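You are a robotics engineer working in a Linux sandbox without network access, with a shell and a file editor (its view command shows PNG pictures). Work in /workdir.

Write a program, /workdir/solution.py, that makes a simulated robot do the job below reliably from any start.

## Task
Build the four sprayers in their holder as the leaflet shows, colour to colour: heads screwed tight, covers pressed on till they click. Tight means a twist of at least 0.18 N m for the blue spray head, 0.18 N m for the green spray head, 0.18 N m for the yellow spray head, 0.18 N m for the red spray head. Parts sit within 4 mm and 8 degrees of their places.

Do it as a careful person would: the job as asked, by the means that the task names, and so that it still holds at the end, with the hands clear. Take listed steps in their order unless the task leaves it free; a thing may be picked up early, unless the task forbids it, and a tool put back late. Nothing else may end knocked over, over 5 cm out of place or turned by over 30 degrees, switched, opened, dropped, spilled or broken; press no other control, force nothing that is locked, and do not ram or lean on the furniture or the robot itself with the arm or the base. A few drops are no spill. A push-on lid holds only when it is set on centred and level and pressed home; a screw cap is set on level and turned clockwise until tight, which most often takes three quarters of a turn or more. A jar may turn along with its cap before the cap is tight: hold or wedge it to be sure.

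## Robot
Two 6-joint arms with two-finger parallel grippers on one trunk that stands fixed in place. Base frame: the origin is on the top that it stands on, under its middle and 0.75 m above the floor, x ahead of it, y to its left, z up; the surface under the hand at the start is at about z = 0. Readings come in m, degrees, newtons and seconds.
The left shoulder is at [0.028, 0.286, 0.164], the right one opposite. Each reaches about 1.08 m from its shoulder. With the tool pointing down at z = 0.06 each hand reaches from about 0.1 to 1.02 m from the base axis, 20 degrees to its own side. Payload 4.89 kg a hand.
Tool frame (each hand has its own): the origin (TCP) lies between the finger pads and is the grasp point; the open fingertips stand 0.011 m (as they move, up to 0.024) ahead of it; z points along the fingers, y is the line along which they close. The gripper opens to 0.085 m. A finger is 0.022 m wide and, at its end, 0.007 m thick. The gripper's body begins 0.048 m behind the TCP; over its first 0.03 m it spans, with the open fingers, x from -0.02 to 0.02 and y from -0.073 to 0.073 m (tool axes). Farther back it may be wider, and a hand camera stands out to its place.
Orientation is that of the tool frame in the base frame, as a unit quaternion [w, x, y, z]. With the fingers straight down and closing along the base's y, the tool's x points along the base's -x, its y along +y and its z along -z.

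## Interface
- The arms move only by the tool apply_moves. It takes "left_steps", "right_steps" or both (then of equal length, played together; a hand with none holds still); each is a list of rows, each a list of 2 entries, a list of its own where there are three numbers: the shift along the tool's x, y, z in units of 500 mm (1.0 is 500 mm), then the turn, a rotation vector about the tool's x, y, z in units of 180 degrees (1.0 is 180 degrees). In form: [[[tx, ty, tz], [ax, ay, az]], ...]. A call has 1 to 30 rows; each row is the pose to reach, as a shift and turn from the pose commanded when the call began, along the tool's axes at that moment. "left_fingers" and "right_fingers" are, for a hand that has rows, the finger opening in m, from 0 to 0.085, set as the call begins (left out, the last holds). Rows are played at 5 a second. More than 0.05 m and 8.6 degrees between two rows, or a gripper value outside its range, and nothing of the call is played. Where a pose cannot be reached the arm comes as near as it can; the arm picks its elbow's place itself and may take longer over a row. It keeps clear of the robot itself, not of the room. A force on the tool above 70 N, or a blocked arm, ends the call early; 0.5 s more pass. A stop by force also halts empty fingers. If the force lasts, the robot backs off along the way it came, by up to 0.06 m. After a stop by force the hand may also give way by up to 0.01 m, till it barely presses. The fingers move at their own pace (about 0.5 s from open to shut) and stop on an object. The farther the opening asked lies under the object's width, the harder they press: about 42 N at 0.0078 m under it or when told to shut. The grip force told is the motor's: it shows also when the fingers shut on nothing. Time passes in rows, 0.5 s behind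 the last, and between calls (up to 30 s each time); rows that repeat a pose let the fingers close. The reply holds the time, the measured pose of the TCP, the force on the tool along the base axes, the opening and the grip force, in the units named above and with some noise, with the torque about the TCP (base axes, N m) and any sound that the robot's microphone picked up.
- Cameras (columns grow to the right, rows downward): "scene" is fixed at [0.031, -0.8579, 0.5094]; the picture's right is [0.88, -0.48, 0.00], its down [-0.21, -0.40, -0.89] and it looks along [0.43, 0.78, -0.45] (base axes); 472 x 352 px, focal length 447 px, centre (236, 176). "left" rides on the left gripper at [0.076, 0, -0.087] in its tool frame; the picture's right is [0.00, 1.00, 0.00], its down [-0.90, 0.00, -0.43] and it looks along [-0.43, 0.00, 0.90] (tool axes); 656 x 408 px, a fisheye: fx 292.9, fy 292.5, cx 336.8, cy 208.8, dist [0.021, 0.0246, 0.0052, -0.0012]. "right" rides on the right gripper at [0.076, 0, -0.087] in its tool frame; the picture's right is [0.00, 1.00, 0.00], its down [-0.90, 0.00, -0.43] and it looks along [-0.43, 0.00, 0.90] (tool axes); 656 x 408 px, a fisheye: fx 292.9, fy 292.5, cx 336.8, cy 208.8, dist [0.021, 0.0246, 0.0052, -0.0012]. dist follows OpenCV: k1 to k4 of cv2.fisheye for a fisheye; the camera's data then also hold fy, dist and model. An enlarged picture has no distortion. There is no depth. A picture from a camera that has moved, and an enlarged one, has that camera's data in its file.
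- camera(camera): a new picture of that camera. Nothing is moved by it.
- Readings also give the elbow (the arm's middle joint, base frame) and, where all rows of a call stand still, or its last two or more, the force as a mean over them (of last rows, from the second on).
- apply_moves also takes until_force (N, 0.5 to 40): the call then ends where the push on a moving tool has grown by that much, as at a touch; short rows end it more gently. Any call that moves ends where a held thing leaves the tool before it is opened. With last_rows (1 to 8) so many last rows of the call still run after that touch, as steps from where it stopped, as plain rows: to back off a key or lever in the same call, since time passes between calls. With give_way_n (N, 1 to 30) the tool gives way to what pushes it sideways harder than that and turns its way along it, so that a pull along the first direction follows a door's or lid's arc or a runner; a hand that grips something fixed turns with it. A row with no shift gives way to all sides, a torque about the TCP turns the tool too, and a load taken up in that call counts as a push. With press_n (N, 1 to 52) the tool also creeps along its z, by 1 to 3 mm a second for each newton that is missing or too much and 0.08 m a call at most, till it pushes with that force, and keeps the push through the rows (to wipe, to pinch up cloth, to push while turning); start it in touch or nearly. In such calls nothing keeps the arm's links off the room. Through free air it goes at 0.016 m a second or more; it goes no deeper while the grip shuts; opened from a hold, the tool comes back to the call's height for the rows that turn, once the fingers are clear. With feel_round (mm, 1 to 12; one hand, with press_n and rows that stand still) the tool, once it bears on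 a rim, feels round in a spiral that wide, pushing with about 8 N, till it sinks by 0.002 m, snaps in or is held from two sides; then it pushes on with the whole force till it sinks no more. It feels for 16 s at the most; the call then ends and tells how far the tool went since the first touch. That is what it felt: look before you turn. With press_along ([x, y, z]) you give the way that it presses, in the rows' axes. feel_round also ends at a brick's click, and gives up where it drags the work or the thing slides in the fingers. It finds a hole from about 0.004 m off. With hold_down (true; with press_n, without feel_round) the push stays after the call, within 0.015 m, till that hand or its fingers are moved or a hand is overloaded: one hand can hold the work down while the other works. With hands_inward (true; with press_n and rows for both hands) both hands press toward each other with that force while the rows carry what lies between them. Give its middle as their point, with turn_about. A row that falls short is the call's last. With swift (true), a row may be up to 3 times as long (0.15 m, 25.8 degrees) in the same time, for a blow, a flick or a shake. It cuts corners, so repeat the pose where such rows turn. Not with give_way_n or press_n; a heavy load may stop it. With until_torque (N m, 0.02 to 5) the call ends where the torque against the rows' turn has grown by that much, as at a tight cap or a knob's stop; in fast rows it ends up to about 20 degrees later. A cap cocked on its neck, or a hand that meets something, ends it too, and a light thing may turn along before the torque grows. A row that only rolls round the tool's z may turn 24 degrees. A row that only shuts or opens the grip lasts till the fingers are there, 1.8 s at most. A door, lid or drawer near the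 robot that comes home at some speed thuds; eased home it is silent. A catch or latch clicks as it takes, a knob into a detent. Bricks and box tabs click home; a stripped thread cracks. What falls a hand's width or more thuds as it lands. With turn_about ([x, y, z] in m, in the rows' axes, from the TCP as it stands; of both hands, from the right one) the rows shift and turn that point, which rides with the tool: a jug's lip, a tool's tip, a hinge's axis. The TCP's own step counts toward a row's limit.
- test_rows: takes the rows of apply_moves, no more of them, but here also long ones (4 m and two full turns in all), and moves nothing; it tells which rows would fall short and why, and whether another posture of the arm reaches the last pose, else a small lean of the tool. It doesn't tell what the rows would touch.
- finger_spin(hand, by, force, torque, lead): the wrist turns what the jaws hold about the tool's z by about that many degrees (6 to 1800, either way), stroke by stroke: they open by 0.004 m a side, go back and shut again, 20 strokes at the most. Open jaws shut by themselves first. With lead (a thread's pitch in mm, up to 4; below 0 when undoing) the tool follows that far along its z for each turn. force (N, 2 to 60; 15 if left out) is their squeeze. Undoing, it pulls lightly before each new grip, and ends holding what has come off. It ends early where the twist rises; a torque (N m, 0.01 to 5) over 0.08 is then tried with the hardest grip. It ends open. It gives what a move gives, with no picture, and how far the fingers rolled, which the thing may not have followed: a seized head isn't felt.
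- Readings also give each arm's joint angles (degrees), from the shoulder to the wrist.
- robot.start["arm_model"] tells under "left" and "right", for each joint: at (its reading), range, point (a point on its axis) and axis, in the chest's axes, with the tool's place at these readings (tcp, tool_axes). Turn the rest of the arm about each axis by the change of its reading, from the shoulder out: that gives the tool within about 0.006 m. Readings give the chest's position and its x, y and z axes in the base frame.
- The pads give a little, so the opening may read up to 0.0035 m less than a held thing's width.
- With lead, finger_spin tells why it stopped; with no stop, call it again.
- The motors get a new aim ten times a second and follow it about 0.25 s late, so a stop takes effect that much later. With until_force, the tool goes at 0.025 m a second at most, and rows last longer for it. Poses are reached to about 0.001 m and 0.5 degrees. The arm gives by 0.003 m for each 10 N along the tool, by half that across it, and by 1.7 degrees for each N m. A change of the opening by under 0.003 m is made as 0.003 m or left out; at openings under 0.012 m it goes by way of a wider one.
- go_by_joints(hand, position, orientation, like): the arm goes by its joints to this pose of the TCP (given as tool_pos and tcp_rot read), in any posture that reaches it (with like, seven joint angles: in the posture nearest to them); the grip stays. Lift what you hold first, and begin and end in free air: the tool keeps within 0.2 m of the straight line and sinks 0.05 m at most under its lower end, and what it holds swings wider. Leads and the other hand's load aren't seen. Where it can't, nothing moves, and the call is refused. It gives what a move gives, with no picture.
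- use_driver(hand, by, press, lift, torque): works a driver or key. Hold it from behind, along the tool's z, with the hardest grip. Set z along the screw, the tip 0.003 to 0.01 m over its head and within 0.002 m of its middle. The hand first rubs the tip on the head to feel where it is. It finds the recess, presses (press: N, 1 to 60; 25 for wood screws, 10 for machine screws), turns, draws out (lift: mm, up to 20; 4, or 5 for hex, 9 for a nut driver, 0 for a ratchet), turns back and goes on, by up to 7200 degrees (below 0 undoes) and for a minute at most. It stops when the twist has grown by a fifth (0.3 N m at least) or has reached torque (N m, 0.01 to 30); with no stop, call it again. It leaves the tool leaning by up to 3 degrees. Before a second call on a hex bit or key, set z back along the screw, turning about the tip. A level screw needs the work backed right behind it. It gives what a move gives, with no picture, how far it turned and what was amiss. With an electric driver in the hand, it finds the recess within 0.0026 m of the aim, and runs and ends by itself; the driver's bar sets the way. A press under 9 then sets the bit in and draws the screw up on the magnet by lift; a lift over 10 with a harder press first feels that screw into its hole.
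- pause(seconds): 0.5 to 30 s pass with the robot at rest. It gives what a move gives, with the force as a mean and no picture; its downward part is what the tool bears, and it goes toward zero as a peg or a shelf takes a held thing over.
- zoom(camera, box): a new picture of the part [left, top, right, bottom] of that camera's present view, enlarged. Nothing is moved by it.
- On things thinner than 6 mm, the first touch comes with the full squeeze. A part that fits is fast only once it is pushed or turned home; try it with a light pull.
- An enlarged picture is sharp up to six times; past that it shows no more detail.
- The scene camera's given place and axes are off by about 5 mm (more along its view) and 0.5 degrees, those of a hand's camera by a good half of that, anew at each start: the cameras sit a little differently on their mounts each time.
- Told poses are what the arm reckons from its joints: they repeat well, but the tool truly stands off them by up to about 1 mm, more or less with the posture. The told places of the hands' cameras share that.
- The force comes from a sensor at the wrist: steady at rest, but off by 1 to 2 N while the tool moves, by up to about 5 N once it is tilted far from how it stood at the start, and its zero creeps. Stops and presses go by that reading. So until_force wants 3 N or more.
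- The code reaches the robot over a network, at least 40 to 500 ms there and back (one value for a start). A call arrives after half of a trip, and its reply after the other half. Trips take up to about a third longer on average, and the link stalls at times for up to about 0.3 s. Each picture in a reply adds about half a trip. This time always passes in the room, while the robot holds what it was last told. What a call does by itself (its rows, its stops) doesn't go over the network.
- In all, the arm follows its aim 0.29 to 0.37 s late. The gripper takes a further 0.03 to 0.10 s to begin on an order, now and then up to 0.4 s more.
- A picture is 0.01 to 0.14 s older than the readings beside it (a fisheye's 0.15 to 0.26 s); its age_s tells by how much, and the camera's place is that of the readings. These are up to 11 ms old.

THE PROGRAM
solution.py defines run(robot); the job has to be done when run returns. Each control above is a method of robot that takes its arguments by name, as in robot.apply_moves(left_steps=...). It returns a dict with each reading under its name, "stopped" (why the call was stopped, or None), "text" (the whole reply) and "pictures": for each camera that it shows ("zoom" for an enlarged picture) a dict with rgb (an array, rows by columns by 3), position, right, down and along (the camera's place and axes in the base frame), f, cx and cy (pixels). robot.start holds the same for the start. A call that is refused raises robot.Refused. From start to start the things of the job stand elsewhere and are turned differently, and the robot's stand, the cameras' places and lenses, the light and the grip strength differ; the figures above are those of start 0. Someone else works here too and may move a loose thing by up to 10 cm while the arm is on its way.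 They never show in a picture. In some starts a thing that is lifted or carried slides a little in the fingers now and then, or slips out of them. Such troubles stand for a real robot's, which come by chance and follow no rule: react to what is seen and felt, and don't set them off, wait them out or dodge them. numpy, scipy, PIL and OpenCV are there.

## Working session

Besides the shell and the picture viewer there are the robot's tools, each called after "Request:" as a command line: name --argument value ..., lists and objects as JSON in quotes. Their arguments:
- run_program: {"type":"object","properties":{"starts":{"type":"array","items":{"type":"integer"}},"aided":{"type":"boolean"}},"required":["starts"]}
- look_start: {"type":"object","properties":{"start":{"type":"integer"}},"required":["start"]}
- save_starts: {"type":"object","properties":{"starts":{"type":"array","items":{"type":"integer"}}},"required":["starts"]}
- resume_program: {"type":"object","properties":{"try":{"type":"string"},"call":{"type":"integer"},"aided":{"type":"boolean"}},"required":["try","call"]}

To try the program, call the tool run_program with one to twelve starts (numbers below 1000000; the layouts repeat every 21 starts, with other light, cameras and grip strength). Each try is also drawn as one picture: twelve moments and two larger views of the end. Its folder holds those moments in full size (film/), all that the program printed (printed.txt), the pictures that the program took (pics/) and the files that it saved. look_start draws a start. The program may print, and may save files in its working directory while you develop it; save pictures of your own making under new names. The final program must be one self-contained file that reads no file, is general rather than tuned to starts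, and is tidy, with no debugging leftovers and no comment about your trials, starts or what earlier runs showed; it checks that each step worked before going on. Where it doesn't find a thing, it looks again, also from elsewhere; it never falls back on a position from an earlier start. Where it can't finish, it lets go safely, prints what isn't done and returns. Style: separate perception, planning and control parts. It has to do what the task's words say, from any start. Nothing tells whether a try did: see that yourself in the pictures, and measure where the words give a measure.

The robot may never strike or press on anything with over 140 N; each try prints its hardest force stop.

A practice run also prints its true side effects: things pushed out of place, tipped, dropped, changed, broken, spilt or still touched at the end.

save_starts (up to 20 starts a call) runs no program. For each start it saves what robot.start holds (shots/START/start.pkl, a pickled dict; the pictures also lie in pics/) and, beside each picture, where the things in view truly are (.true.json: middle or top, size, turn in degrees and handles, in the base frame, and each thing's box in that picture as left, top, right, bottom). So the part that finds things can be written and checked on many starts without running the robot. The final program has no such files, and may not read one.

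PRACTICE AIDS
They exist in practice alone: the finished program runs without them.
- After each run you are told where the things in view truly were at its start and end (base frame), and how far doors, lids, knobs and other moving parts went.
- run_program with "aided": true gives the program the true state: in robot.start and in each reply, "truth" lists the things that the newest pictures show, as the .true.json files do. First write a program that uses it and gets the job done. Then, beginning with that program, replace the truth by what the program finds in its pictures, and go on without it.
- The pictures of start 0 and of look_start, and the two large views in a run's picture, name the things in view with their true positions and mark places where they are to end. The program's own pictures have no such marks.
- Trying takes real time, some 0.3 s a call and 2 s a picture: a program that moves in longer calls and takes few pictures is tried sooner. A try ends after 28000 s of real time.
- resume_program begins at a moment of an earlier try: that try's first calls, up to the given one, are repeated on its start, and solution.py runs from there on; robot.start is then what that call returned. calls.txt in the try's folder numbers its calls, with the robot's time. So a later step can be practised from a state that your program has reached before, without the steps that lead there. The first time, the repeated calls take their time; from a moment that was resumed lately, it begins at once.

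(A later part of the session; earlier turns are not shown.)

```bash
cd /workdir; ls; wc -l src/*.py; cat src/a_geometry.py src/b_shapes.py
```

```text
build.py
dbg.py
dev.py
ev.py
exp
fr.py
kin0.py
lo.py
log.txt
m.png
m_holder.py
pics
pl.py
runs
rv.py
sc.py
shots
solution.py
src
start0
sub.py
sv.py
t.py
t2.py
tmp
tools.py
   106 src/a_geometry.py
   131 src/b_shapes.py
   239 src/c_models.py
   231 src/d_vision.py
   101 src/e_fit.py
   383 src/f_world.py
   253 src/g1_planning.py
   231 src/g2_transfer.py
   159 src/h_control.py
   142 src/i_cell.py
   334 src/j_job.py
  2310 total
"""Builds four colour-coded sprayers in their holder.

The file has four parts: models (what the things and the robot look like),
perception (what the pictures show), planning (where the arms may go) and
control (what the arms do). Lengths are in metres, angles in degrees unless a
name says otherwise, and a pose is a 4 x 4 matrix in the robot's base frame.
"""
import itertools
from collections import namedtuple
from contextlib import suppress
from dataclasses import dataclass
from functools import cached_property, lru_cache

import cv2
import numpy as np
from scipy.sparse.csgraph import dijkstra
from scipy.spatial import ConvexHull
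from scipy.spatial.transform import Rotation

cv2.setNumThreads(1)

MM = 0.001
X, Y, Z = np.eye(3)


def unit(v):
    return v / np.maximum(np.linalg.norm(v, axis=-1, keepdims=True), 1e-12)


def shift(x=0.0, y=0.0, z=0.0):
    pose = np.eye(4)
    pose[:3, 3] = x, y, z
    return pose


def turn(axis, degrees):
    pose = np.eye(4)
    pose[:3, :3] = Rotation.from_rotvec(np.asarray(axis, float) * degrees, degrees=True).as_matrix()
    return pose


def inverse(pose):
    back = np.eye(4)
    back[:3, :3] = pose[:3, :3].T
    back[:3, 3] = -pose[:3, :3].T @ pose[:3, 3]
    return back


def carry(pose, points):
    return np.asarray(points) @ pose[:3, :3].T + pose[:3, 3]


def rotation_vector(pose):
    return Rotation.from_matrix(pose[:3, :3]).as_rotvec(degrees=True)


def squared(pose):
    """A pose without the rounding errors that have gathered in its axes."""
    return shift(*pose[:3, 3]) @ turn(rotation_vector(pose), 1)


def angle_between(a, b):
    return float(np.degrees(np.arccos(np.clip(unit(a) @ unit(b), -1, 1))))


def heading(pose):
    return float(np.degrees(np.arctan2(pose[1, 0], pose[0, 0])))


def wrapped(degrees, period=360):
    return (degrees + period / 2) % period - period / 2


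def nudged(pose, step):
    """The pose after a shift (step[:3]) and a turn in radians (step[3:]) in its own axes."""
    return pose @ shift(*step[:3]) @ turn(step[3:], np.degrees(1))


def adjoint(pose):
    """Turns a small step (see nudged) of a frame at this pose into the same step of the outer frame."""
    rotation = pose[:3, :3]
    return np.block([[rotation, np.cross(pose[:3, 3], rotation.T).T], [np.zeros((3, 3)), rotation]])


def pointing_down(x, y, z, yaw=0.0):
    """A tool pose with the fingers straight down and the camera looking toward the given heading."""
    return shift(x, y, z) @ turn(Z, yaw) @ np.diag([-1.0, 1, -1, 1])


def between(a, b, share):
    """The pose a share of the way along the straight move from a to b."""
    step = inverse(a) @ b
    return a @ shift(*step[:3, 3] * share) @ turn(rotation_vector(step), share)


def separation(a, b):
    """Distance and angle between two poses."""
    step = inverse(a) @ b
    return float(np.linalg.norm(step[:3, 3])), float(np.linalg.norm(rotation_vector(step)))


def straight(a, b, step, swing=8.0):
    """Poses along the straight move from a to b, at most step and swing apart, without a."""
    distance, angle = separation(a, b)
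    count = int(max(distance / step, angle / swing)) + 1
    return [between(a, b, (k + 1) / count) for k in range(count)]


# ======================================================================
# Models
# ======================================================================

COLOURS = ("blue", "green", "yellow", "red")
OWN, WHITE, BLACK, GREY, CLEAR, PRINT, STREAK = "own colour", "white", "black", "grey", "clear", "print", "pale streak"


def slab(x, y, z, bevel=0.0):
    """Corner points of a box with the given extents in mm and bevelled edges."""
    low, high = np.array([x, y, z], float).T
    signs = np.array(list(itertools.product((-1, 1), repeat=3)))
    inner = (low + high) / 2 + signs * ((high - low) / 2 - bevel)
    return np.concatenate([inner + signs * axis * bevel for axis in (X, Y, Z)]) * MM


def spindle(*profile, at=(0, 0), sides=32):
    """Points of a round body from (radius, height) pairs in mm."""
    a = np.linspace(0, 2 * np.pi, sides, endpoint=False)
    return np.concatenate([np.c_[at[0] + r * np.cos(a), at[1] + r * np.sin(a), np.full(sides, z)]
                           for r, z in profile]) * MM


def rounded(length, width, radius, z):
    """Points of an upright prism with rounded corners, in mm."""
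    a = np.radians([90 * k + step for k in range(4) for step in np.linspace(0, 90, 6)])
    centres = np.repeat([[1, 1], [-1, 1], [-1, -1], [1, -1]], 6, axis=0) * [length / 2 - radius, width / 2 - radius]
    outline = centres + radius * np.c_[np.cos(a), np.sin(a)]
    return np.concatenate([np.c_[outline, np.full(len(a), height)] for height in z]) * MM


class Hull:
    """The planes and edges of the convex hull of some points.

    An edge has its two ends and the normals of its two faces, each as long as that face is wide.
    """

    def __init__(self, points):
        hull = ConvexHull(points)
        self.corners = points[hull.vertices]
        self.planes = np.unique(hull.equations.round(6), axis=0)
        edges = [(*np.delete(hull.simplices[face], k), face, other)
                 for face, others in enumerate(hull.neighbors) for k, other in enumerate(others)
                 if face < other and hull.equations[face, :3] @ hull.equations[other, :3] < 0.99999]
        start, end, face, other = np.array(edges).T
        offsets, normals = self.corners - points[start, None], []
        for normal in hull.equations[face, :3], hull.equations[other, :3]:
            on_face = np.abs(np.einsum("ecj,ej->ec", offsets, normal)) < 1e-6
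            across = np.einsum("ecj,ej->ec", offsets, np.cross(normal, unit(points[end] - points[start])))
            normals.append(normal * (np.abs(across) * on_face).max(1, keepdims=True))
        self.edges = points[start], points[end], *normals

    def span(self, origin, rays):
        """Where rays enter and leave the hull, and the plane through which they enter."""
        rate = rays @ self.planes[:, :3].T
        rate[np.abs(rate) < 1e-12] = 1e-12
        reach = -(self.planes[:, :3] @ origin + self.planes[:, 3]) / rate
        entries = np.where(rate < 0, reach, -np.inf)
        return entries.max(1), np.where(rate > 0, reach, np.inf).min(1), entries.argmax(1)


class Solid:
    """A convex body of one tone. It may have a convex hole, or be a sleeve without top and bottom."""

    def __init__(self, points, tone, hole=None, sleeve=False, corner=0.0):
        self.hull, self.tone, self.sleeve = Hull(points), tone, sleeve
        self.hole = None if hole is None else Hull(hole)
        low, high = points.min(0), points.max(0)
        self.centre, self.half = (low + high) / 2, (high - low) / 2
        self.corner = min(corner * MM, *self.half[:2])

    def edges(self):
        start, end, one, other = self.hull.edges
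        if self.sleeve:
            one, other = (np.where(np.abs(unit(n)[:, 2:]) > 0.9, 0, n) for n in (one, other))
        if self.hole is None:
            return start, end, one, other
        a, b, *normals = self.hole.edges
        rim = (np.abs(a[:, 2] - b[:, 2]) < 1e-6) & (np.abs(a[:, 2] - self.centre[2]) > self.half[2] - 1e-5)
        normals = [np.where(np.abs(unit(n)[:, 2:]) > 0.9, n, -n) for n in normals]
        return tuple(np.concatenate([outer, inner[rim]]) for outer, inner in zip((start, end, one, other), (a, b, *normals)))

    def depth(self, origin, rays):
        enter, leave, plane = self.hull.span(origin, rays)
        if self.hole is not None:
            hole_in, hole_out, _ = self.hole.span(origin, rays)
            enter = np.where((hole_in < enter + 1e-5) & (enter < hole_out), hole_out + 1e-5, enter)
        hit = (enter < leave) & (enter > 0)
        if self.sleeve:
            hit &= np.abs(self.hull.planes[plane, 2]) < 0.9
        return np.where(hit, enter, np.inf)


class Shape:
    """A thing made of solids, with sample points along all its edges."""

    def __init__(self, *solids, spacing=1.5 * MM):
        self.solids = solids
        self.opaque = [solid for solid in solids if solid.tone != CLEAR]
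        self.corners = np.concatenate([solid.hull.corners for solid in solids])
        self.centre = (self.corners.min(0) + self.corners.max(0)) / 2
        self.radius = np.linalg.norm(self.corners - self.centre, axis=1).max()
        self.tones = np.array([solid.tone for solid in self.opaque] + [""])
        self.glossy = np.array([solid.tone == OWN and not solid.sleeve for solid in self.opaque])
        samples = []
        for index, solid in enumerate(self.opaque):
            start, end, one, other = solid.edges()
            length = np.linalg.norm(end - start, axis=1)
            count = np.maximum(1, np.round(length / spacing)).astype(int)
            edge = np.repeat(np.arange(len(count)), count)
            share = np.concatenate([(np.arange(n) + 0.5) / n for n in count])[:, None]
            samples.append((start[edge] + share * (end - start)[edge], unit(end - start)[edge], one[edge],
                            other[edge], (length / count)[edge], np.full(len(edge), index)))
        self.points, self.tangents, self.one, self.other, self.lengths, self.owners = map(np.concatenate, zip(*samples))

    def blocks(self, origin, points):
        """Which of some points lie behind the shape or within it."""
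        distance = np.linalg.norm(points - origin, axis=1)
        rays = (points - origin) / distance[:, None]
        hidden = np.linalg.norm(np.cross(self.centre - origin, rays), axis=1) < self.radius
        if hidden.any():
            hidden[hidden] = np.min([solid.depth(origin, rays[hidden]) for solid in self.solids], axis=0) < distance[hidden] + MM
        return hidden

    def cast(self, origin, rays):
        """Depth of the first hit along each ray and the index of the solid that is hit (-1 for none)."""
        depths = np.array([solid.depth(origin, rays) for solid in self.opaque])
        depth = depths.min(0)
        return depth, np.where(np.isfinite(depth), depths.argmin(0), -1)
```

```bash
cd /workdir; cat src/c_models.py
```

```text
def upright_round(tone, *profile, hole=None, at=(0, 0)):
    return Solid(spindle(*profile, at=at), tone, hole=hole and spindle(*hole), corner=99)


# A place at which the fingers can close on a part: the middle between the two contacts (mm, in the
# part's axes), the closing axis, the width there (mm), how far past that middle the fingertips may
# go (mm, best first), and a cost that ranks it among the part's other pinches.
Pinch = namedtuple("Pinch", "point axis width depths cost")


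@dataclass(eq=False)
class Kind:
    """A kind of thing. A part's origin is the middle of its foot, and z is up when it is fitted."""
    name: str
    shape: Shape
    tones: tuple = (OWN,)     # the tones by which it is seen
    period: float = 360       # it looks the same after this turn about z
    rests: tuple = (-Z,)      # directions that can point down when it lies about
    pinches: tuple = ()
    seat: float = 0.0         # height of its origin above the table once it is fitted
    bears: float = 0.0        # how far above its seat it comes to rest before it is turned or pressed
    entry: float = 0.0        # how far above its seat it catches if it is off centre
    play: float = 0.0         # it goes on from at least one point of a grid this fine
    rise: float = 0.06        # how far above its seat it is clear of everything that it enters
    slant: float = 60         # how far the tool may lean when it is fitted


POCKET_PITCH = 109.6 * MM
HOLDER = Kind("holder", Shape(
    Solid(slab((-213, 213), (-39, 39), (0, 38.7)), GREY),
    Solid(slab((-233, 233), (-12, 12), (0, 9)), GREY),
    *(Solid(slab((-30, 30), (-37, -27.7), (38.7, 39)) + (k - 1.5) * POCKET_PITCH * X, colour)
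      for k, colour in enumerate(COLOURS))), tones=COLOURS)
RACK = Kind("tube rack", Shape(
    Solid(slab((-129, 129), (-24, 24), (0, 8)), GREY),
    *(upright_round(GREY, (8.5, 8), (8.5, 58), at=(68.3 * (k - 1.5), 0)) for k in range(4)), spacing=3 * MM),
    tones=(GREY,), period=180)
STAND = Kind("head stand", Shape(
    Solid(slab((-129, 129), (-39.3, 39.3), (0, 8)), GREY),
    *(Solid(rounded(27, 47, 13, (8, 24)) + 68.3 * (k - 1.5) * MM * X, CLEAR, corner=13) for k in range(4)), spacing=3 * MM),
    tones=(GREY,), period=180)

# The leaflet leans back from the middle of its foot. Its dark print and its blank paper are given as
# lines on the sheet: from and to across it, and the height, in mm.
LEAFLET_LEAN = turn(Y, 30)
LEAFLET = Kind("leaflet", Shape(Solid(carry(LEAFLET_LEAN, slab((0, 3), (-208, 208), (0, 302))), WHITE), spacing=0.05))
LEAFLET_INK = ((-195, 195, 283), (-195, 195, 291), (-190, -115, 204), (12, 88, 70), (12, 88, 62), (112, 192, 62))
LEAFLET_PAPER = ((-190, 190, 232), (-190, 190, 150), (-190, -115, 178), (12, 190, 110), (112, 192, 82), (12, 190, 30))

BOTTLE = Kind("bottle", Shape(
    Solid(rounded(56.2, 44.2, 13, (47, 96)), OWN, sleeve=True, corner=13),
    Solid(rounded(56, 44, 13, (0, 110)), CLEAR, corner=13),
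    Solid(rounded(44, 38, 15, (110, 118)), CLEAR, corner=15),
    upright_round(CLEAR, (13.7, 118), (13.7, 146))),
    period=180, rests=(-Z, -Y, -X), seat=0.006, entry=0.033, play=2.5 * MM,
    pinches=(Pinch((0, 0, 92), Y, 44, (9, 2), 0), Pinch((0, 0, 92), X, 56, (9, 2), 0.6),
             Pinch((0, 0, 132), Y, 27, (9,), 3), Pinch((0, 0, 132), X, 27, (9,), 3),
             Pinch((0, 0, 132), unit(X + Y), 27, (9,), 3), Pinch((0, 0, 132), unit(X - Y), 27, (9,), 3)))
RING = Kind("neck ring", Shape(upright_round(OWN, (20.7, 0), (20.7, 11), hole=((14.65, 0), (14.65, 11)))),
            period=0, seat=0.122, entry=0.03, play=1.2 * MM,
            pinches=(Pinch((0, 0, 5.5), Y, 41.4, (2.5, 0, -2), 0),))
TUBE = Kind("dip tube", Shape(
    upright_round(WHITE, (2.4, 0), (2.4, 126)),
    upright_round(WHITE, (2.4, 126), (8, 136.5)),
    upright_round(BLACK, (12.7, 136.5), (12.7, 139)),
    upright_round(WHITE, (6, 139), (6, 151))),
    tones=(BLACK,), period=0, rests=(-Z, unit(-X - 0.075 * Z)), seat=0.016, entry=0.136, play=7 * MM, rise=0.16,
    pinches=(Pinch((0, 0, 146), Y, 12, (3.5, 0), 0),))
HEAD = Kind("spray head", Shape(
    upright_round(OWN, (17.5, 0), (17.5, 18.8), (17.1, 22.2)),
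    upright_round(OWN, (12.25, 22.2), (12.25, 33.6)),
    Solid(np.r_[slab((-22.7, 31.1), (-10.75, 10.75), (33.6, 33.7)), slab((-27.6, 35.9), (-12, 12), (46.4, 46.5))], OWN),
    Solid(slab((26.3, 34.4), (-6, 6), (20, 33.6)), WHITE),
    Solid(np.r_[slab((26.3, 34.4), (-6, 6), (20, 20.1)), slab((39, 43), (-6.75, 6.75), (4, 4.1))], WHITE),
    Solid(slab((-15.5, 23.65), (-7.85, 7.85), (46.5, 57.3), 0.8), WHITE),
    Solid(slab((36, 50.4), (-7.85, 7.85), (35, 50.2), 0.8), WHITE)),
    rests=(-Z, unit(Y + 0.18 * Z), unit(-Y + 0.18 * Z), Z, unit(-X - 0.22 * Z), unit(X - 0.24 * Z)),
    seat=0.134, bears=5.5 * MM, entry=0.0195, play=1.2 * MM, slant=5,
    pinches=(Pinch((0, 0, 40), Y, 24, (7, 4), 0), Pinch((11.4, 0, 44), X, 78, (8, 5, 2), 4)))
COVER = Kind("pump cover", Shape(Solid(slab((-30.4, 30.4), (-13.1, 13.1), (0, 15.5), 1.2), OWN)),
             period=180, rests=(-Z, -Y), seat=0.181, bears=1.3 * MM, entry=0.01, play=2 * MM, rise=0.05, slant=20,
             pinches=(Pinch((0, 0, 8), Y, 26.2, (5, 2), 0), Pinch((0, 0, 8), X, 60.8, (5, 2), 2)))
STEPS = (BOTTLE, RING, TUBE, HEAD, COVER)


@dataclass(eq=False)
class Thing:
    kind: Kind
    colour: str = ""
    pose: np.ndarray = None   # None while its place is not known
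    fitted: bool = False
    last_pose: np.ndarray = None

    def forget(self):
        self.last_pose, self.pose, self.fitted = self.pose, None, False

    def __str__(self):
        return f"{self.colour} {self.kind.name}".strip()

    @property
    def tones(self):
        return tuple(self.colour if tone == OWN else tone for tone in self.kind.tones)

    @property
    def corners(self):
        return carry(self.pose, self.kind.shape.corners)

    @property
    def centre(self):
        return carry(self.last_pose if self.pose is None else self.pose, self.kind.shape.centre)


def resting(shape, down, yaw=0.0, level=0.0):
    """The pose of a shape that lies with the given direction down, its centre above the origin."""
    axis = np.cross(down, -Z)
    pose = turn(Z, yaw) @ turn(unit(axis) if axis.any() else X, angle_between(down, -Z))
    centre = carry(pose, shape.centre)
    return shift(-centre[0], -centre[1], level - carry(pose, shape.corners)[:, 2].min()) @ pose


def balls(start, end, count, radius):
    """A row of spheres (x, y, z, radius) from start to end."""
    centres = np.linspace(start, end, count, axis=-2)
    return np.concatenate([centres, np.full((*centres.shape[:-1], 1), radius)], -1)


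def finger_joint(opening):
    """Where the joint behind a finger pad stands in the tool's y and z, in mm."""
    swing = opening / MM / 2 - 5.7
    return np.array([0, 13.2 + swing, np.sqrt(57.5 ** 2 - swing ** 2) - 77.5])


def fingertip(opening):
    """How far the fingertips stand ahead of the TCP."""
    return (finger_joint(opening)[2] + 44.5) * MM


@lru_cache(maxsize=None)
def hand_spheres(opening):
    """The gripper and its camera as spheres in the tool frame."""
    half, tip, joint = opening / MM / 2, fingertip(opening) / MM, finger_joint(opening)
    knuckle = joint + [0, 18, -6.5]
    root = np.array([0, 55.2, -63.5]) + np.array([0, 6.9, -23.8]) * opening / 0.085
    finger = np.concatenate(
        [balls((x, half + 3.75, tip - 3.75), (x, half + 3.75, tip - 33.75), 5, 3.75) for x in (-7.25, 0, 7.25)]
        + [balls((0, half + 7.5, tip - 12.5), (0, half + 7.5, tip - 36), 4, 7.5), balls(knuckle, root, 4, 10)]
        + [balls(joint + x * X, knuckle + x * X, 2, 7.5) for x in (-7, 7)]
        + [balls(joint + x * X, (x, 13.2, -77.5), 5, 6.5) for x in (-12, 12)])
    body = np.concatenate([
        balls((0, -10, -69.5), (0, 10, -69.5), 2, 20), balls((0, -28, -92), (0, 28, -92), 2, 28),
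        balls((0, 0, -112), (0, 0, -150), 2, 40), balls((-40, 0, -104), (79, 0, -103), 4, 27)])
    return np.concatenate([finger, finger * [1, -1, 1, 1], body]) * MM


def carry_spheres(poses, spheres):
    """Spheres carried by one pose or by an array of poses."""
    centres = spheres[:, :3] @ np.swapaxes(poses[..., :3, :3], -1, -2) + poses[..., None, :3, 3]
    return np.concatenate([centres, np.broadcast_to(spheres[:, 3:], (*centres.shape[:-1], 1))], -1)


class Linkage:
    """One six-joint arm, elbow up. The left one is the mirror image of the right one."""

    UPPER, FORE, OFFSET, WRIST, TOOL = 0.425, 0.392, 0.134, 0.1, 0.242
    LOW, HIGH = np.array([-130, -60, 12, -60, 18, -172]), np.array([160, 105, 156, 265, 162, 172])

    def __init__(self, side, start):
        self.side = side
        self.mirror = np.array([1, 1 if side == "right" else -1, 1])
        self.shoulder = np.add(start["chest position"], start["arm_model"][side]["point"][0]) * self.mirror

    @property
    def column(self):
        """The part of the arm that stays where it is, as spheres."""
        return balls(self.shoulder * self.mirror - 0.1 * Z, self.shoulder * self.mirror, 5, 0.066)

    def strain(self, joints):
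        """A cost that grows where the arm is folded, stretched or near the end of a joint's travel."""
        margin = np.minimum(joints - self.LOW, self.HIGH - joints)
        return (np.maximum(1 - margin / [15, 20, 30, 20, 25, 15], 0) ** 2).sum(-1) * 2

    def _frames(self, joints):
        pan, lift, bend, pitch, yaw, roll = np.moveaxis(np.radians(joints), -1, 0)[..., None]
        out, across = np.cos(pan) * X + np.sin(pan) * Y, np.cos(pan) * Y - np.sin(pan) * X
        elbow = self.shoulder + self.UPPER * (np.sin(lift) * out + np.cos(lift) * Z)
        cuff = elbow + self.FORE * (np.sin(lift + bend) * out + np.cos(lift + bend) * Z)
        link = np.cos(lift + bend - pitch) * out - np.sin(lift + bend - pitch) * Z
        z = np.cos(yaw) * across + np.sin(yaw) * np.cross(across, link)
        x = -np.cos(roll) * link - np.sin(roll) * np.cross(z, link)
        return across, elbow, cuff, link, cuff + self.OFFSET * across + self.WRIST * link, x, z

    def pose(self, joints):
        """The tool's pose at the given joint angles (any leading dimensions)."""
        *_, wrist, x, z = self._frames(joints)
        x, z, point = x * self.mirror, z * self.mirror, (wrist + self.TOOL * z) * self.mirror
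        top = np.stack([x, np.cross(z, x), z, point], -1)
        return np.concatenate([top, np.broadcast_to([0, 0, 0, 1], (*top.shape[:-2], 1, 4))], -2)

    def solve(self, poses):
        """Joint angles for tool poses; NaN where a pose is out of reach."""
        x, z, point = (np.asarray(poses)[..., :3, k] * self.mirror for k in (0, 2, 3))
        wrist = point - self.TOOL * z - self.shoulder
        with np.errstate(invalid="ignore"):
            radius = np.hypot(wrist[..., 0], wrist[..., 1])
            pan = np.arctan2(wrist[..., 1], wrist[..., 0]) - np.arcsin(self.OFFSET / radius)
            pan = (pan + 0.9 * np.pi) % (2 * np.pi) - 0.9 * np.pi
            out = np.cos(pan)[..., None] * X + np.sin(pan)[..., None] * Y
            across = np.cross(Z, out)
            link = unit(np.cross(z, across))
            cuff = wrist - self.OFFSET * across - self.WRIST * link
            reach, height = (cuff * out).sum(-1), cuff[..., 2]
            bend = np.arccos((reach ** 2 + height ** 2 - self.UPPER ** 2 - self.FORE ** 2) / (2 * self.UPPER * self.FORE))
            lift = np.arctan2(reach, height) - np.arctan2(self.FORE * np.sin(bend), self.UPPER + self.FORE * np.cos(bend))
            pitch = lift + bend + np.arctan2(link[..., 2], (link * out).sum(-1))
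            roll = np.arctan2(-(x * np.cross(z, link)).sum(-1), -(x * link).sum(-1))
            joints = np.degrees(np.stack([pan, lift, bend, pitch, np.arccos((z * across).sum(-1)), roll], -1))
            valid = np.all((joints > self.LOW) & (joints < self.HIGH), -1) & (radius > 0.19)
        return np.where(valid[..., None], joints, np.nan)

    def spheres(self, joints):
        """The upper arm, the forearm and the wrist, each as spheres."""
        across, elbow, cuff, link, wrist, _, z = self._frames(joints)
        shoulder = self.shoulder + 0 * elbow
        upper = [balls(shoulder + 0.05 * across, shoulder + 0.15 * across, 3, 0.066),
                 balls(shoulder + 0.138 * across, elbow + 0.138 * across, 10, 0.058)]
        fore = [balls(elbow + 0.15 * across, elbow, 4, 0.066), balls(elbow + 0.007 * across, cuff + 0.007 * across, 10, 0.048)]
        hand = [balls(cuff - 0.01 * across, cuff + self.OFFSET * across, 4, 0.048),
                balls(cuff + self.OFFSET * across - 0.02 * link, wrist, 4, 0.048), balls(wrist - 0.02 * z, wrist + 0.08 * z, 3, 0.046)]
        return [np.concatenate(part, -2) * [*self.mirror, 1] for part in (upper, fore, hand)]

    def all_spheres(self, joints, opening):
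        return np.concatenate([*self.spheres(joints), carry_spheres(self.pose(joints), hand_spheres(opening))], -2)

    def bulk(self, joints):
        """The arm as spheres, without its fingers."""
        hand = hand_spheres(0.0)
        return np.concatenate([*self.spheres(joints), carry_spheres(self.pose(joints), hand[hand[:, 3] > 0.015])], -2)
```

```bash
cd /workdir; cat src/g1_planning.py
```

```text
# ======================================================================
# Planning
# ======================================================================

# An obstacle: a box about the origin of its pose, with rounded upright edges, grown by pad.
Box = namedtuple("Box", "pose half corner pad", defaults=(0.0, 0.0))

FAR = 0.04          # gaps wider than this are not told apart
TRAVEL_GAP = 0.025  # kept from everything on the way from place to place
LOW_GAP = 0.02      # the same for a part that is carried low, so that it would not fall far
LINK_GAP = 0.012    # kept between the arm's links and everything
SELF_GAP = 0.028    # the robot keeps its own parts this far apart, whatever it is told
ARM_PAD = 0.022     # the other arm is taken to be this much thicker, for the same reason


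def block(x, y, z, pad=0.0, frame=np.eye(4)):
    low, high = np.array([x, y, z], float).T
    return Box(frame @ shift(*(low + high) / 2), (high - low) / 2, 0.0, pad)


def boxes_of(shape, pose):
    return [Box(pose @ shift(*solid.centre), solid.half, solid.corner) for solid in shape.solids]


def boxes_round(spheres, pad=0.0):
    return [Box(shift(*sphere[:3]), np.zeros(3), 0.0, sphere[3] + pad) for sphere in spheres]


MAST = [Box(shift(z=0.05), np.array([0.053, 0.053, 0.05]), 0.053, 0.002),
        block((-0.12, 0.088), (-0.03, 0.03), (0.07, 0.105), 0.004),
        block((-0.02, 0.02), (-0.02, 0.02), (0, 0.9), 0.015, shift(z=0.1) @ turn(Y, -14)),
        block((-0.3, -0.05), (-0.08, 0.08), (0.8, 1.0))]


def room(world):
    """The furniture, and the space that is left alone because it is not looked into."""
    boxes = [*MAST, *world.fixtures, block((-2, 2), (world.wall, 2), (-1, 2)), block((-2, -0.3), (-2, 2), (-1, 2)),
             block((-2, 2), (-2, -0.72), (-1, 0.38))]
    foot = world.leaflet.pose
    if foot is None:
        return boxes + [block((0.45, 2), (-2, 2), (-1, 0.27))]
    across = (-0.212, 0.212)
    return boxes + [block((0, 0.1), across, (0, 0.312), 0.004, foot @ LEAFLET_LEAN),
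                    block((0, 0.2), across, (0, 0.004), 0.002, foot),
                    block((0.2, 2), (-2, 2), (-1, 0.28), 0.0, foot)]


def scenery(world, without=()):
    """Everything that an arm has to keep clear of, but for the other arm and the given things."""
    unsure = [block((-0.03, 0.03), (-0.03, 0.03), (0, 2 * part.kind.shape.radius), frame=shift(*part.centre[:2]))
              for part in world.missing if part.last_pose is not None]
    return room(world) + unsure + [box for thing in world.known if thing.kind is not LEAFLET and thing not in without
                                   for box in boxes_of(thing.kind.shape, thing.pose)]


class Obstacles:
    def __init__(self, boxes):
        poses, self.half, self.corner, self.pad = map(np.array, zip(*boxes))
        self.axes, self.centres = poses[:, :3, :3], poses[:, :3, 3]
        self.extent = np.einsum("bij,bj->bi", np.abs(self.axes), self.half) + self.pad[:, None] + FAR

    def gap(self, spheres):
        """The least distance from each set of spheres (sets x spheres x 4) to any box, at most FAR."""
        centres, radii = spheres[..., :3], spheres[..., 3:]
        low, high = (centres - radii).min(1)[:, None], (centres + radii).max(1)[:, None]
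        sets, box = np.nonzero(np.all((low < self.centres + self.extent) & (high > self.centres - self.extent), -1))
        beyond = np.abs((centres[sets] - self.centres[box, None]) @ self.axes[box]) - self.half[box, None]
        corner = self.corner[box, None]
        level = self._outside(beyond[..., 0] + corner, beyond[..., 1] + corner) - corner
        distance = (self._outside(level, beyond[..., 2]) - radii[sets, :, 0]).min(1) - self.pad[box]
        gaps = np.full(len(spheres), FAR)
        np.minimum.at(gaps, sets, distance)
        return gaps

    @staticmethod
    def _outside(a, b):
        return np.hypot(np.maximum(a, 0), np.maximum(b, 0)) + np.minimum(np.maximum(a, b), 0)


def sphere_gap(a, b):
    """The least distance between two sets of spheres, for each of their leading rows."""
    squares = (a[..., :3] ** 2).sum(-1)[..., None] + (b[..., :3] ** 2).sum(-1)[..., None, :]
    distance = np.sqrt(np.maximum(squares - 2 * a[..., :3] @ np.swapaxes(b[..., :3], -1, -2), 0))
    return (distance - a[..., 3, None] - b[..., None, :, 3]).min((-1, -2))


@lru_cache(maxsize=None)
def skin(kind):
    """Small spheres that cover a part."""
    points = np.concatenate([np.linspace(*solid.hull.edges[:2], 12).reshape(-1, 3) for solid in kind.shape.solids])
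    points = points[np.unique(np.round(points / 0.014), axis=0, return_index=True)[1]]
    return np.c_[points, np.full(len(points), 3 * MM)]


def hand_with(opening, kind=None, held=None):
    """The hand as spheres, with a part that it holds at the given pose in the tool frame."""
    hand = hand_spheres(round(opening, 3))
    return hand if kind is None else np.concatenate([hand, carry_spheres(held, skin(kind))])


def underside(poses, hand):
    """The height of the lowest point of a hand at each of some tool poses."""
    spheres = carry_spheres(poses, hand)
    return (spheres[..., 2] - spheres[..., 3]).min(-1)


class Space:
    """Where one arm can be and go among some obstacles."""

    def __init__(self, linkage, boxes):
        self.linkage, self.obstacles = linkage, Obstacles(boxes)

    def gaps(self, joints, hand, table_pad=0.0):
        """The hand's distance from the nearest thing for each row of joint angles; below zero if a link is too near."""
        upper, fore, wrist = self.linkage.spheres(joints)
        hand = carry_spheres(self.linkage.pose(joints), hand)
        links = np.min([wrist[..., 2].min(1) - 0.06, *(self.obstacles.gap(part) for part in (upper, fore, wrist))], axis=0)
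        own = np.min([sphere_gap(wrist, upper), sphere_gap(hand, np.concatenate([upper, fore], 1)),
                      sphere_gap(np.concatenate([wrist, hand], 1), self.linkage.column)], axis=0)
        links = np.minimum(links - LINK_GAP, own - SELF_GAP)
        gaps = np.minimum(self.obstacles.gap(hand), (hand[..., 2] - hand[..., 3]).min(1) - table_pad)
        return np.where(links < 0, np.minimum(links, gaps), gaps)

    def along(self, poses, hand, table_pad=0.0):
        """The least gap along a run of tool poses; minus infinity if the arm cannot follow it."""
        joints = self.linkage.solve(poses)
        if not np.all(np.abs(np.diff(joints, axis=0, prepend=joints[:1])) < 40):
            return -np.inf
        return self.gaps(joints, hand, table_pad).min()

    def rests(self, hand, roll=0.0):
        """The postures in which the arm can wait out of the other one's way."""
        rests = np.array([[pan, lift, bend, lift + bend, 90, roll] for pan in range(-90, 151, 15)
                          for lift, bend in ((0, 85), (-20, 85), (-30, 115), (-5, 50))], float)
        return rests[self.gaps(rests, hand) > TRAVEL_GAP]

    def reach(self, pose, way, hand, gap=4 * MM):
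        """How much of a straight way (base axes) the hand can go from a pose, as the pose where it then is."""
        poses = np.array([shift(*way * share) @ pose for share in np.linspace(0, 1, int(np.linalg.norm(way) / 0.015) + 2)])
        joints = self.linkage.solve(poses)
        free = np.logical_and.accumulate(np.all(np.abs(np.diff(joints, axis=0, prepend=joints[:1])) < 15, axis=1))
        gaps = self.gaps(joints[free], hand)
        return poses[max(np.logical_and.accumulate(gaps >= min(gap, gaps[:1].sum() - MM)).sum() - 1, 0)]

    def route(self, start, goal, hand, low=False):
        """Joint angles to pass through in straight lines from start to goal, or None. A low route keeps near the table."""
        ends = np.array([start, goal])
        return (low and self._search(ends, hand, LOW_GAP, True) or self._search(ends, hand, TRAVEL_GAP)
                or self._search(ends, hand, TRAVEL_GAP / 2))

    def _search(self, ends, hand, gap, low=False):
        """The cheapest way between two postures that keeps a gap from everything, but for near its ends."""
        points, allowed = self.linkage.pose(ends)[:, :3, 3], self.gaps(ends, hand) - 2 * MM

        def free(joints):
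            away = np.linalg.norm(self.linkage.pose(joints)[:, None, :3, 3] - points, axis=2)
            return self.gaps(joints, hand) >= np.minimum((allowed + 0.2 * np.maximum(away - 0.02, 0)).min(1), gap)

        def passable(a, b):
            joints = np.linspace(a, b, int(np.abs(a - b).max() / 1.5) + 2)
            return free(joints[2::6]).all() and free(joints).all()

        if not low and passable(*ends):
            return list(ends)
        nodes = np.concatenate([self._waypoints(ends), self._low_waypoints(ends, hand)]) if low else self._waypoints(ends)
        nodes = nodes[np.all((nodes > self.linkage.LOW) & (nodes < self.linkage.HIGH), axis=1)]
        nodes = np.concatenate([ends, nodes[free(nodes)]])
        height = np.clip(underside(self.linkage.pose(nodes), hand) - 0.04, 0, 0.2) * low
        cost = np.linalg.norm((nodes[:, None] - nodes) * [1, 1.5, 1, 0.4, 0.4, 0.2], axis=2) * (1 + 25 * (height + height[:, None])) + 15
        known = set()
        for _ in range(600):
            previous = dijkstra(cost, indices=1, return_predecessors=True)[1]
            if previous[0] < 0:
                break
            path = [0]
            while path[-1] != 1:
                path.append(previous[path[-1]])
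            for a, b in zip(path, path[1:]):
                if (a, b) not in known and not passable(nodes[a], nodes[b]):
                    cost[a, b] = cost[b, a] = 0
                    break
                known.add((a, b))
            else:
                return list(nodes[path])
        return None

    def _waypoints(self, ends):
        """Postures worth passing through: above and round both ends, and with the fingers down over the table."""
        ways = [rise * Z for rise in (0.05, 0.12, 0.22)] + [0.07 * Z + 0.09 * side for side in (X, -X, Y, -Y)]
        near = self.linkage.solve([shift(*way) @ pose for pose in self.linkage.pose(ends) for way in ways])
        raised = [end - [0, lift, 0, lift * level, 0, 0] for end in ends for lift in (8, 20) for level in (0, 1)]
        over = self.linkage.solve([pointing_down(x, y, z) for x in (0.2, 0.33, 0.46) for y in np.linspace(-0.45, 0.45, 7)
                                   for z in (0.3, 0.45)])
        over[:, 5] = ends[:, 5].mean()
        return np.concatenate([near, raised, over])

    def _low_waypoints(self, ends, hand):
        """Postures just over the table round both ends and between them, and round the goal at its own height."""
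        poses = self.linkage.pose(ends)
        start, goal = poses[:, :3, 3] * [1, 1, 0]
        sides = np.array([turn(Z, angle)[:3, 0] for angle in range(0, 360, 45)])
        porches = np.concatenate([goal + radius * sides for radius in (0.08, 0.15)])
        spots = np.concatenate([porches, *(point + 0.1 * sides for point in (start, (start + goal) / 2))])
        nodes = [shift(*spot - goal) @ poses[1] for spot in porches]
        for pose, place, bottom in zip(poses, (start, goal), underside(poses, hand)):
            nodes += [shift(*spot - place + (height - bottom) * Z) @ pose for spot in spots for height in (0.042, 0.085)]
        return self.linkage.solve(nodes)


class Workspace(Space):
    """Where one arm can work while the other one waits out of its way."""

    def __init__(self, world, linkages, linkage, without=()):
        self.world, self.other = world, linkages[linkage is linkages[0]]
        super().__init__(linkage, scenery(world, without) + boxes_round(self.other.column, ARM_PAD))

    @cached_property
    def _berths(self):
        return self.other.bulk(Space(self.other, scenery(self.world)).rests(hand_with(0.085)))

    def crowding(self, pose):
        """A cost that grows as the tool at a pose leaves the other arm less room to wait in."""
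        gap = sphere_gap(self._berths, self.linkage.bulk(self.linkage.solve(pose))).max(initial=0)
        return 25 * max(0.1 - gap, 0) if gap > ARM_PAD + 0.02 else np.inf

    def effort(self, poses, wariness=5.0):
        """What it costs to work with the tool at each of some poses, and more where that has given trouble."""
        here, above = (self.linkage.strain(self.linkage.solve(shift(z=rise) @ poses)) for rise in (0, 0.11))
        costs = slant_of(poses) / 25 + here + np.fmin(above, 2)
        for linkage, pose in self.world.shunned:
            if linkage is self.linkage:
                near = np.linalg.norm((poses - pose)[..., :3, 3], axis=-1) < 0.02
                costs[near & (np.linalg.norm((poses - pose)[..., :3, :3], axis=(-1, -2)) < 0.6)] += wariness
        return costs


def slant_of(poses):
    """How far tool poses lean from straight down."""
    return np.degrees(np.arccos(np.clip(-poses[..., 2, 2], -1, 1)))


def tool_path(linkage, corners):
    """Tool poses, each within one row of the last, along straight lines through joint space."""
    poses = []
    for a, b in zip(corners, corners[1:]):
        fine = linkage.pose(np.linspace(a, b, 41))
        steps = np.array([separation(p, q) for p, q in zip(fine, fine[1:])]) / [0.04, 7.5]
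        rows = np.r_[0, np.cumsum(np.maximum(steps.max(1), np.abs(a - b).max() / 40 / 10) + 1e-6)]
        shares = np.interp(np.linspace(0, rows[-1], int(rows[-1]) + 2)[1:], rows, np.linspace(0, 1, 41))
        poses += [*linkage.pose(a + shares[:, None] * (b - a)), fine[-1]]
    return poses
```

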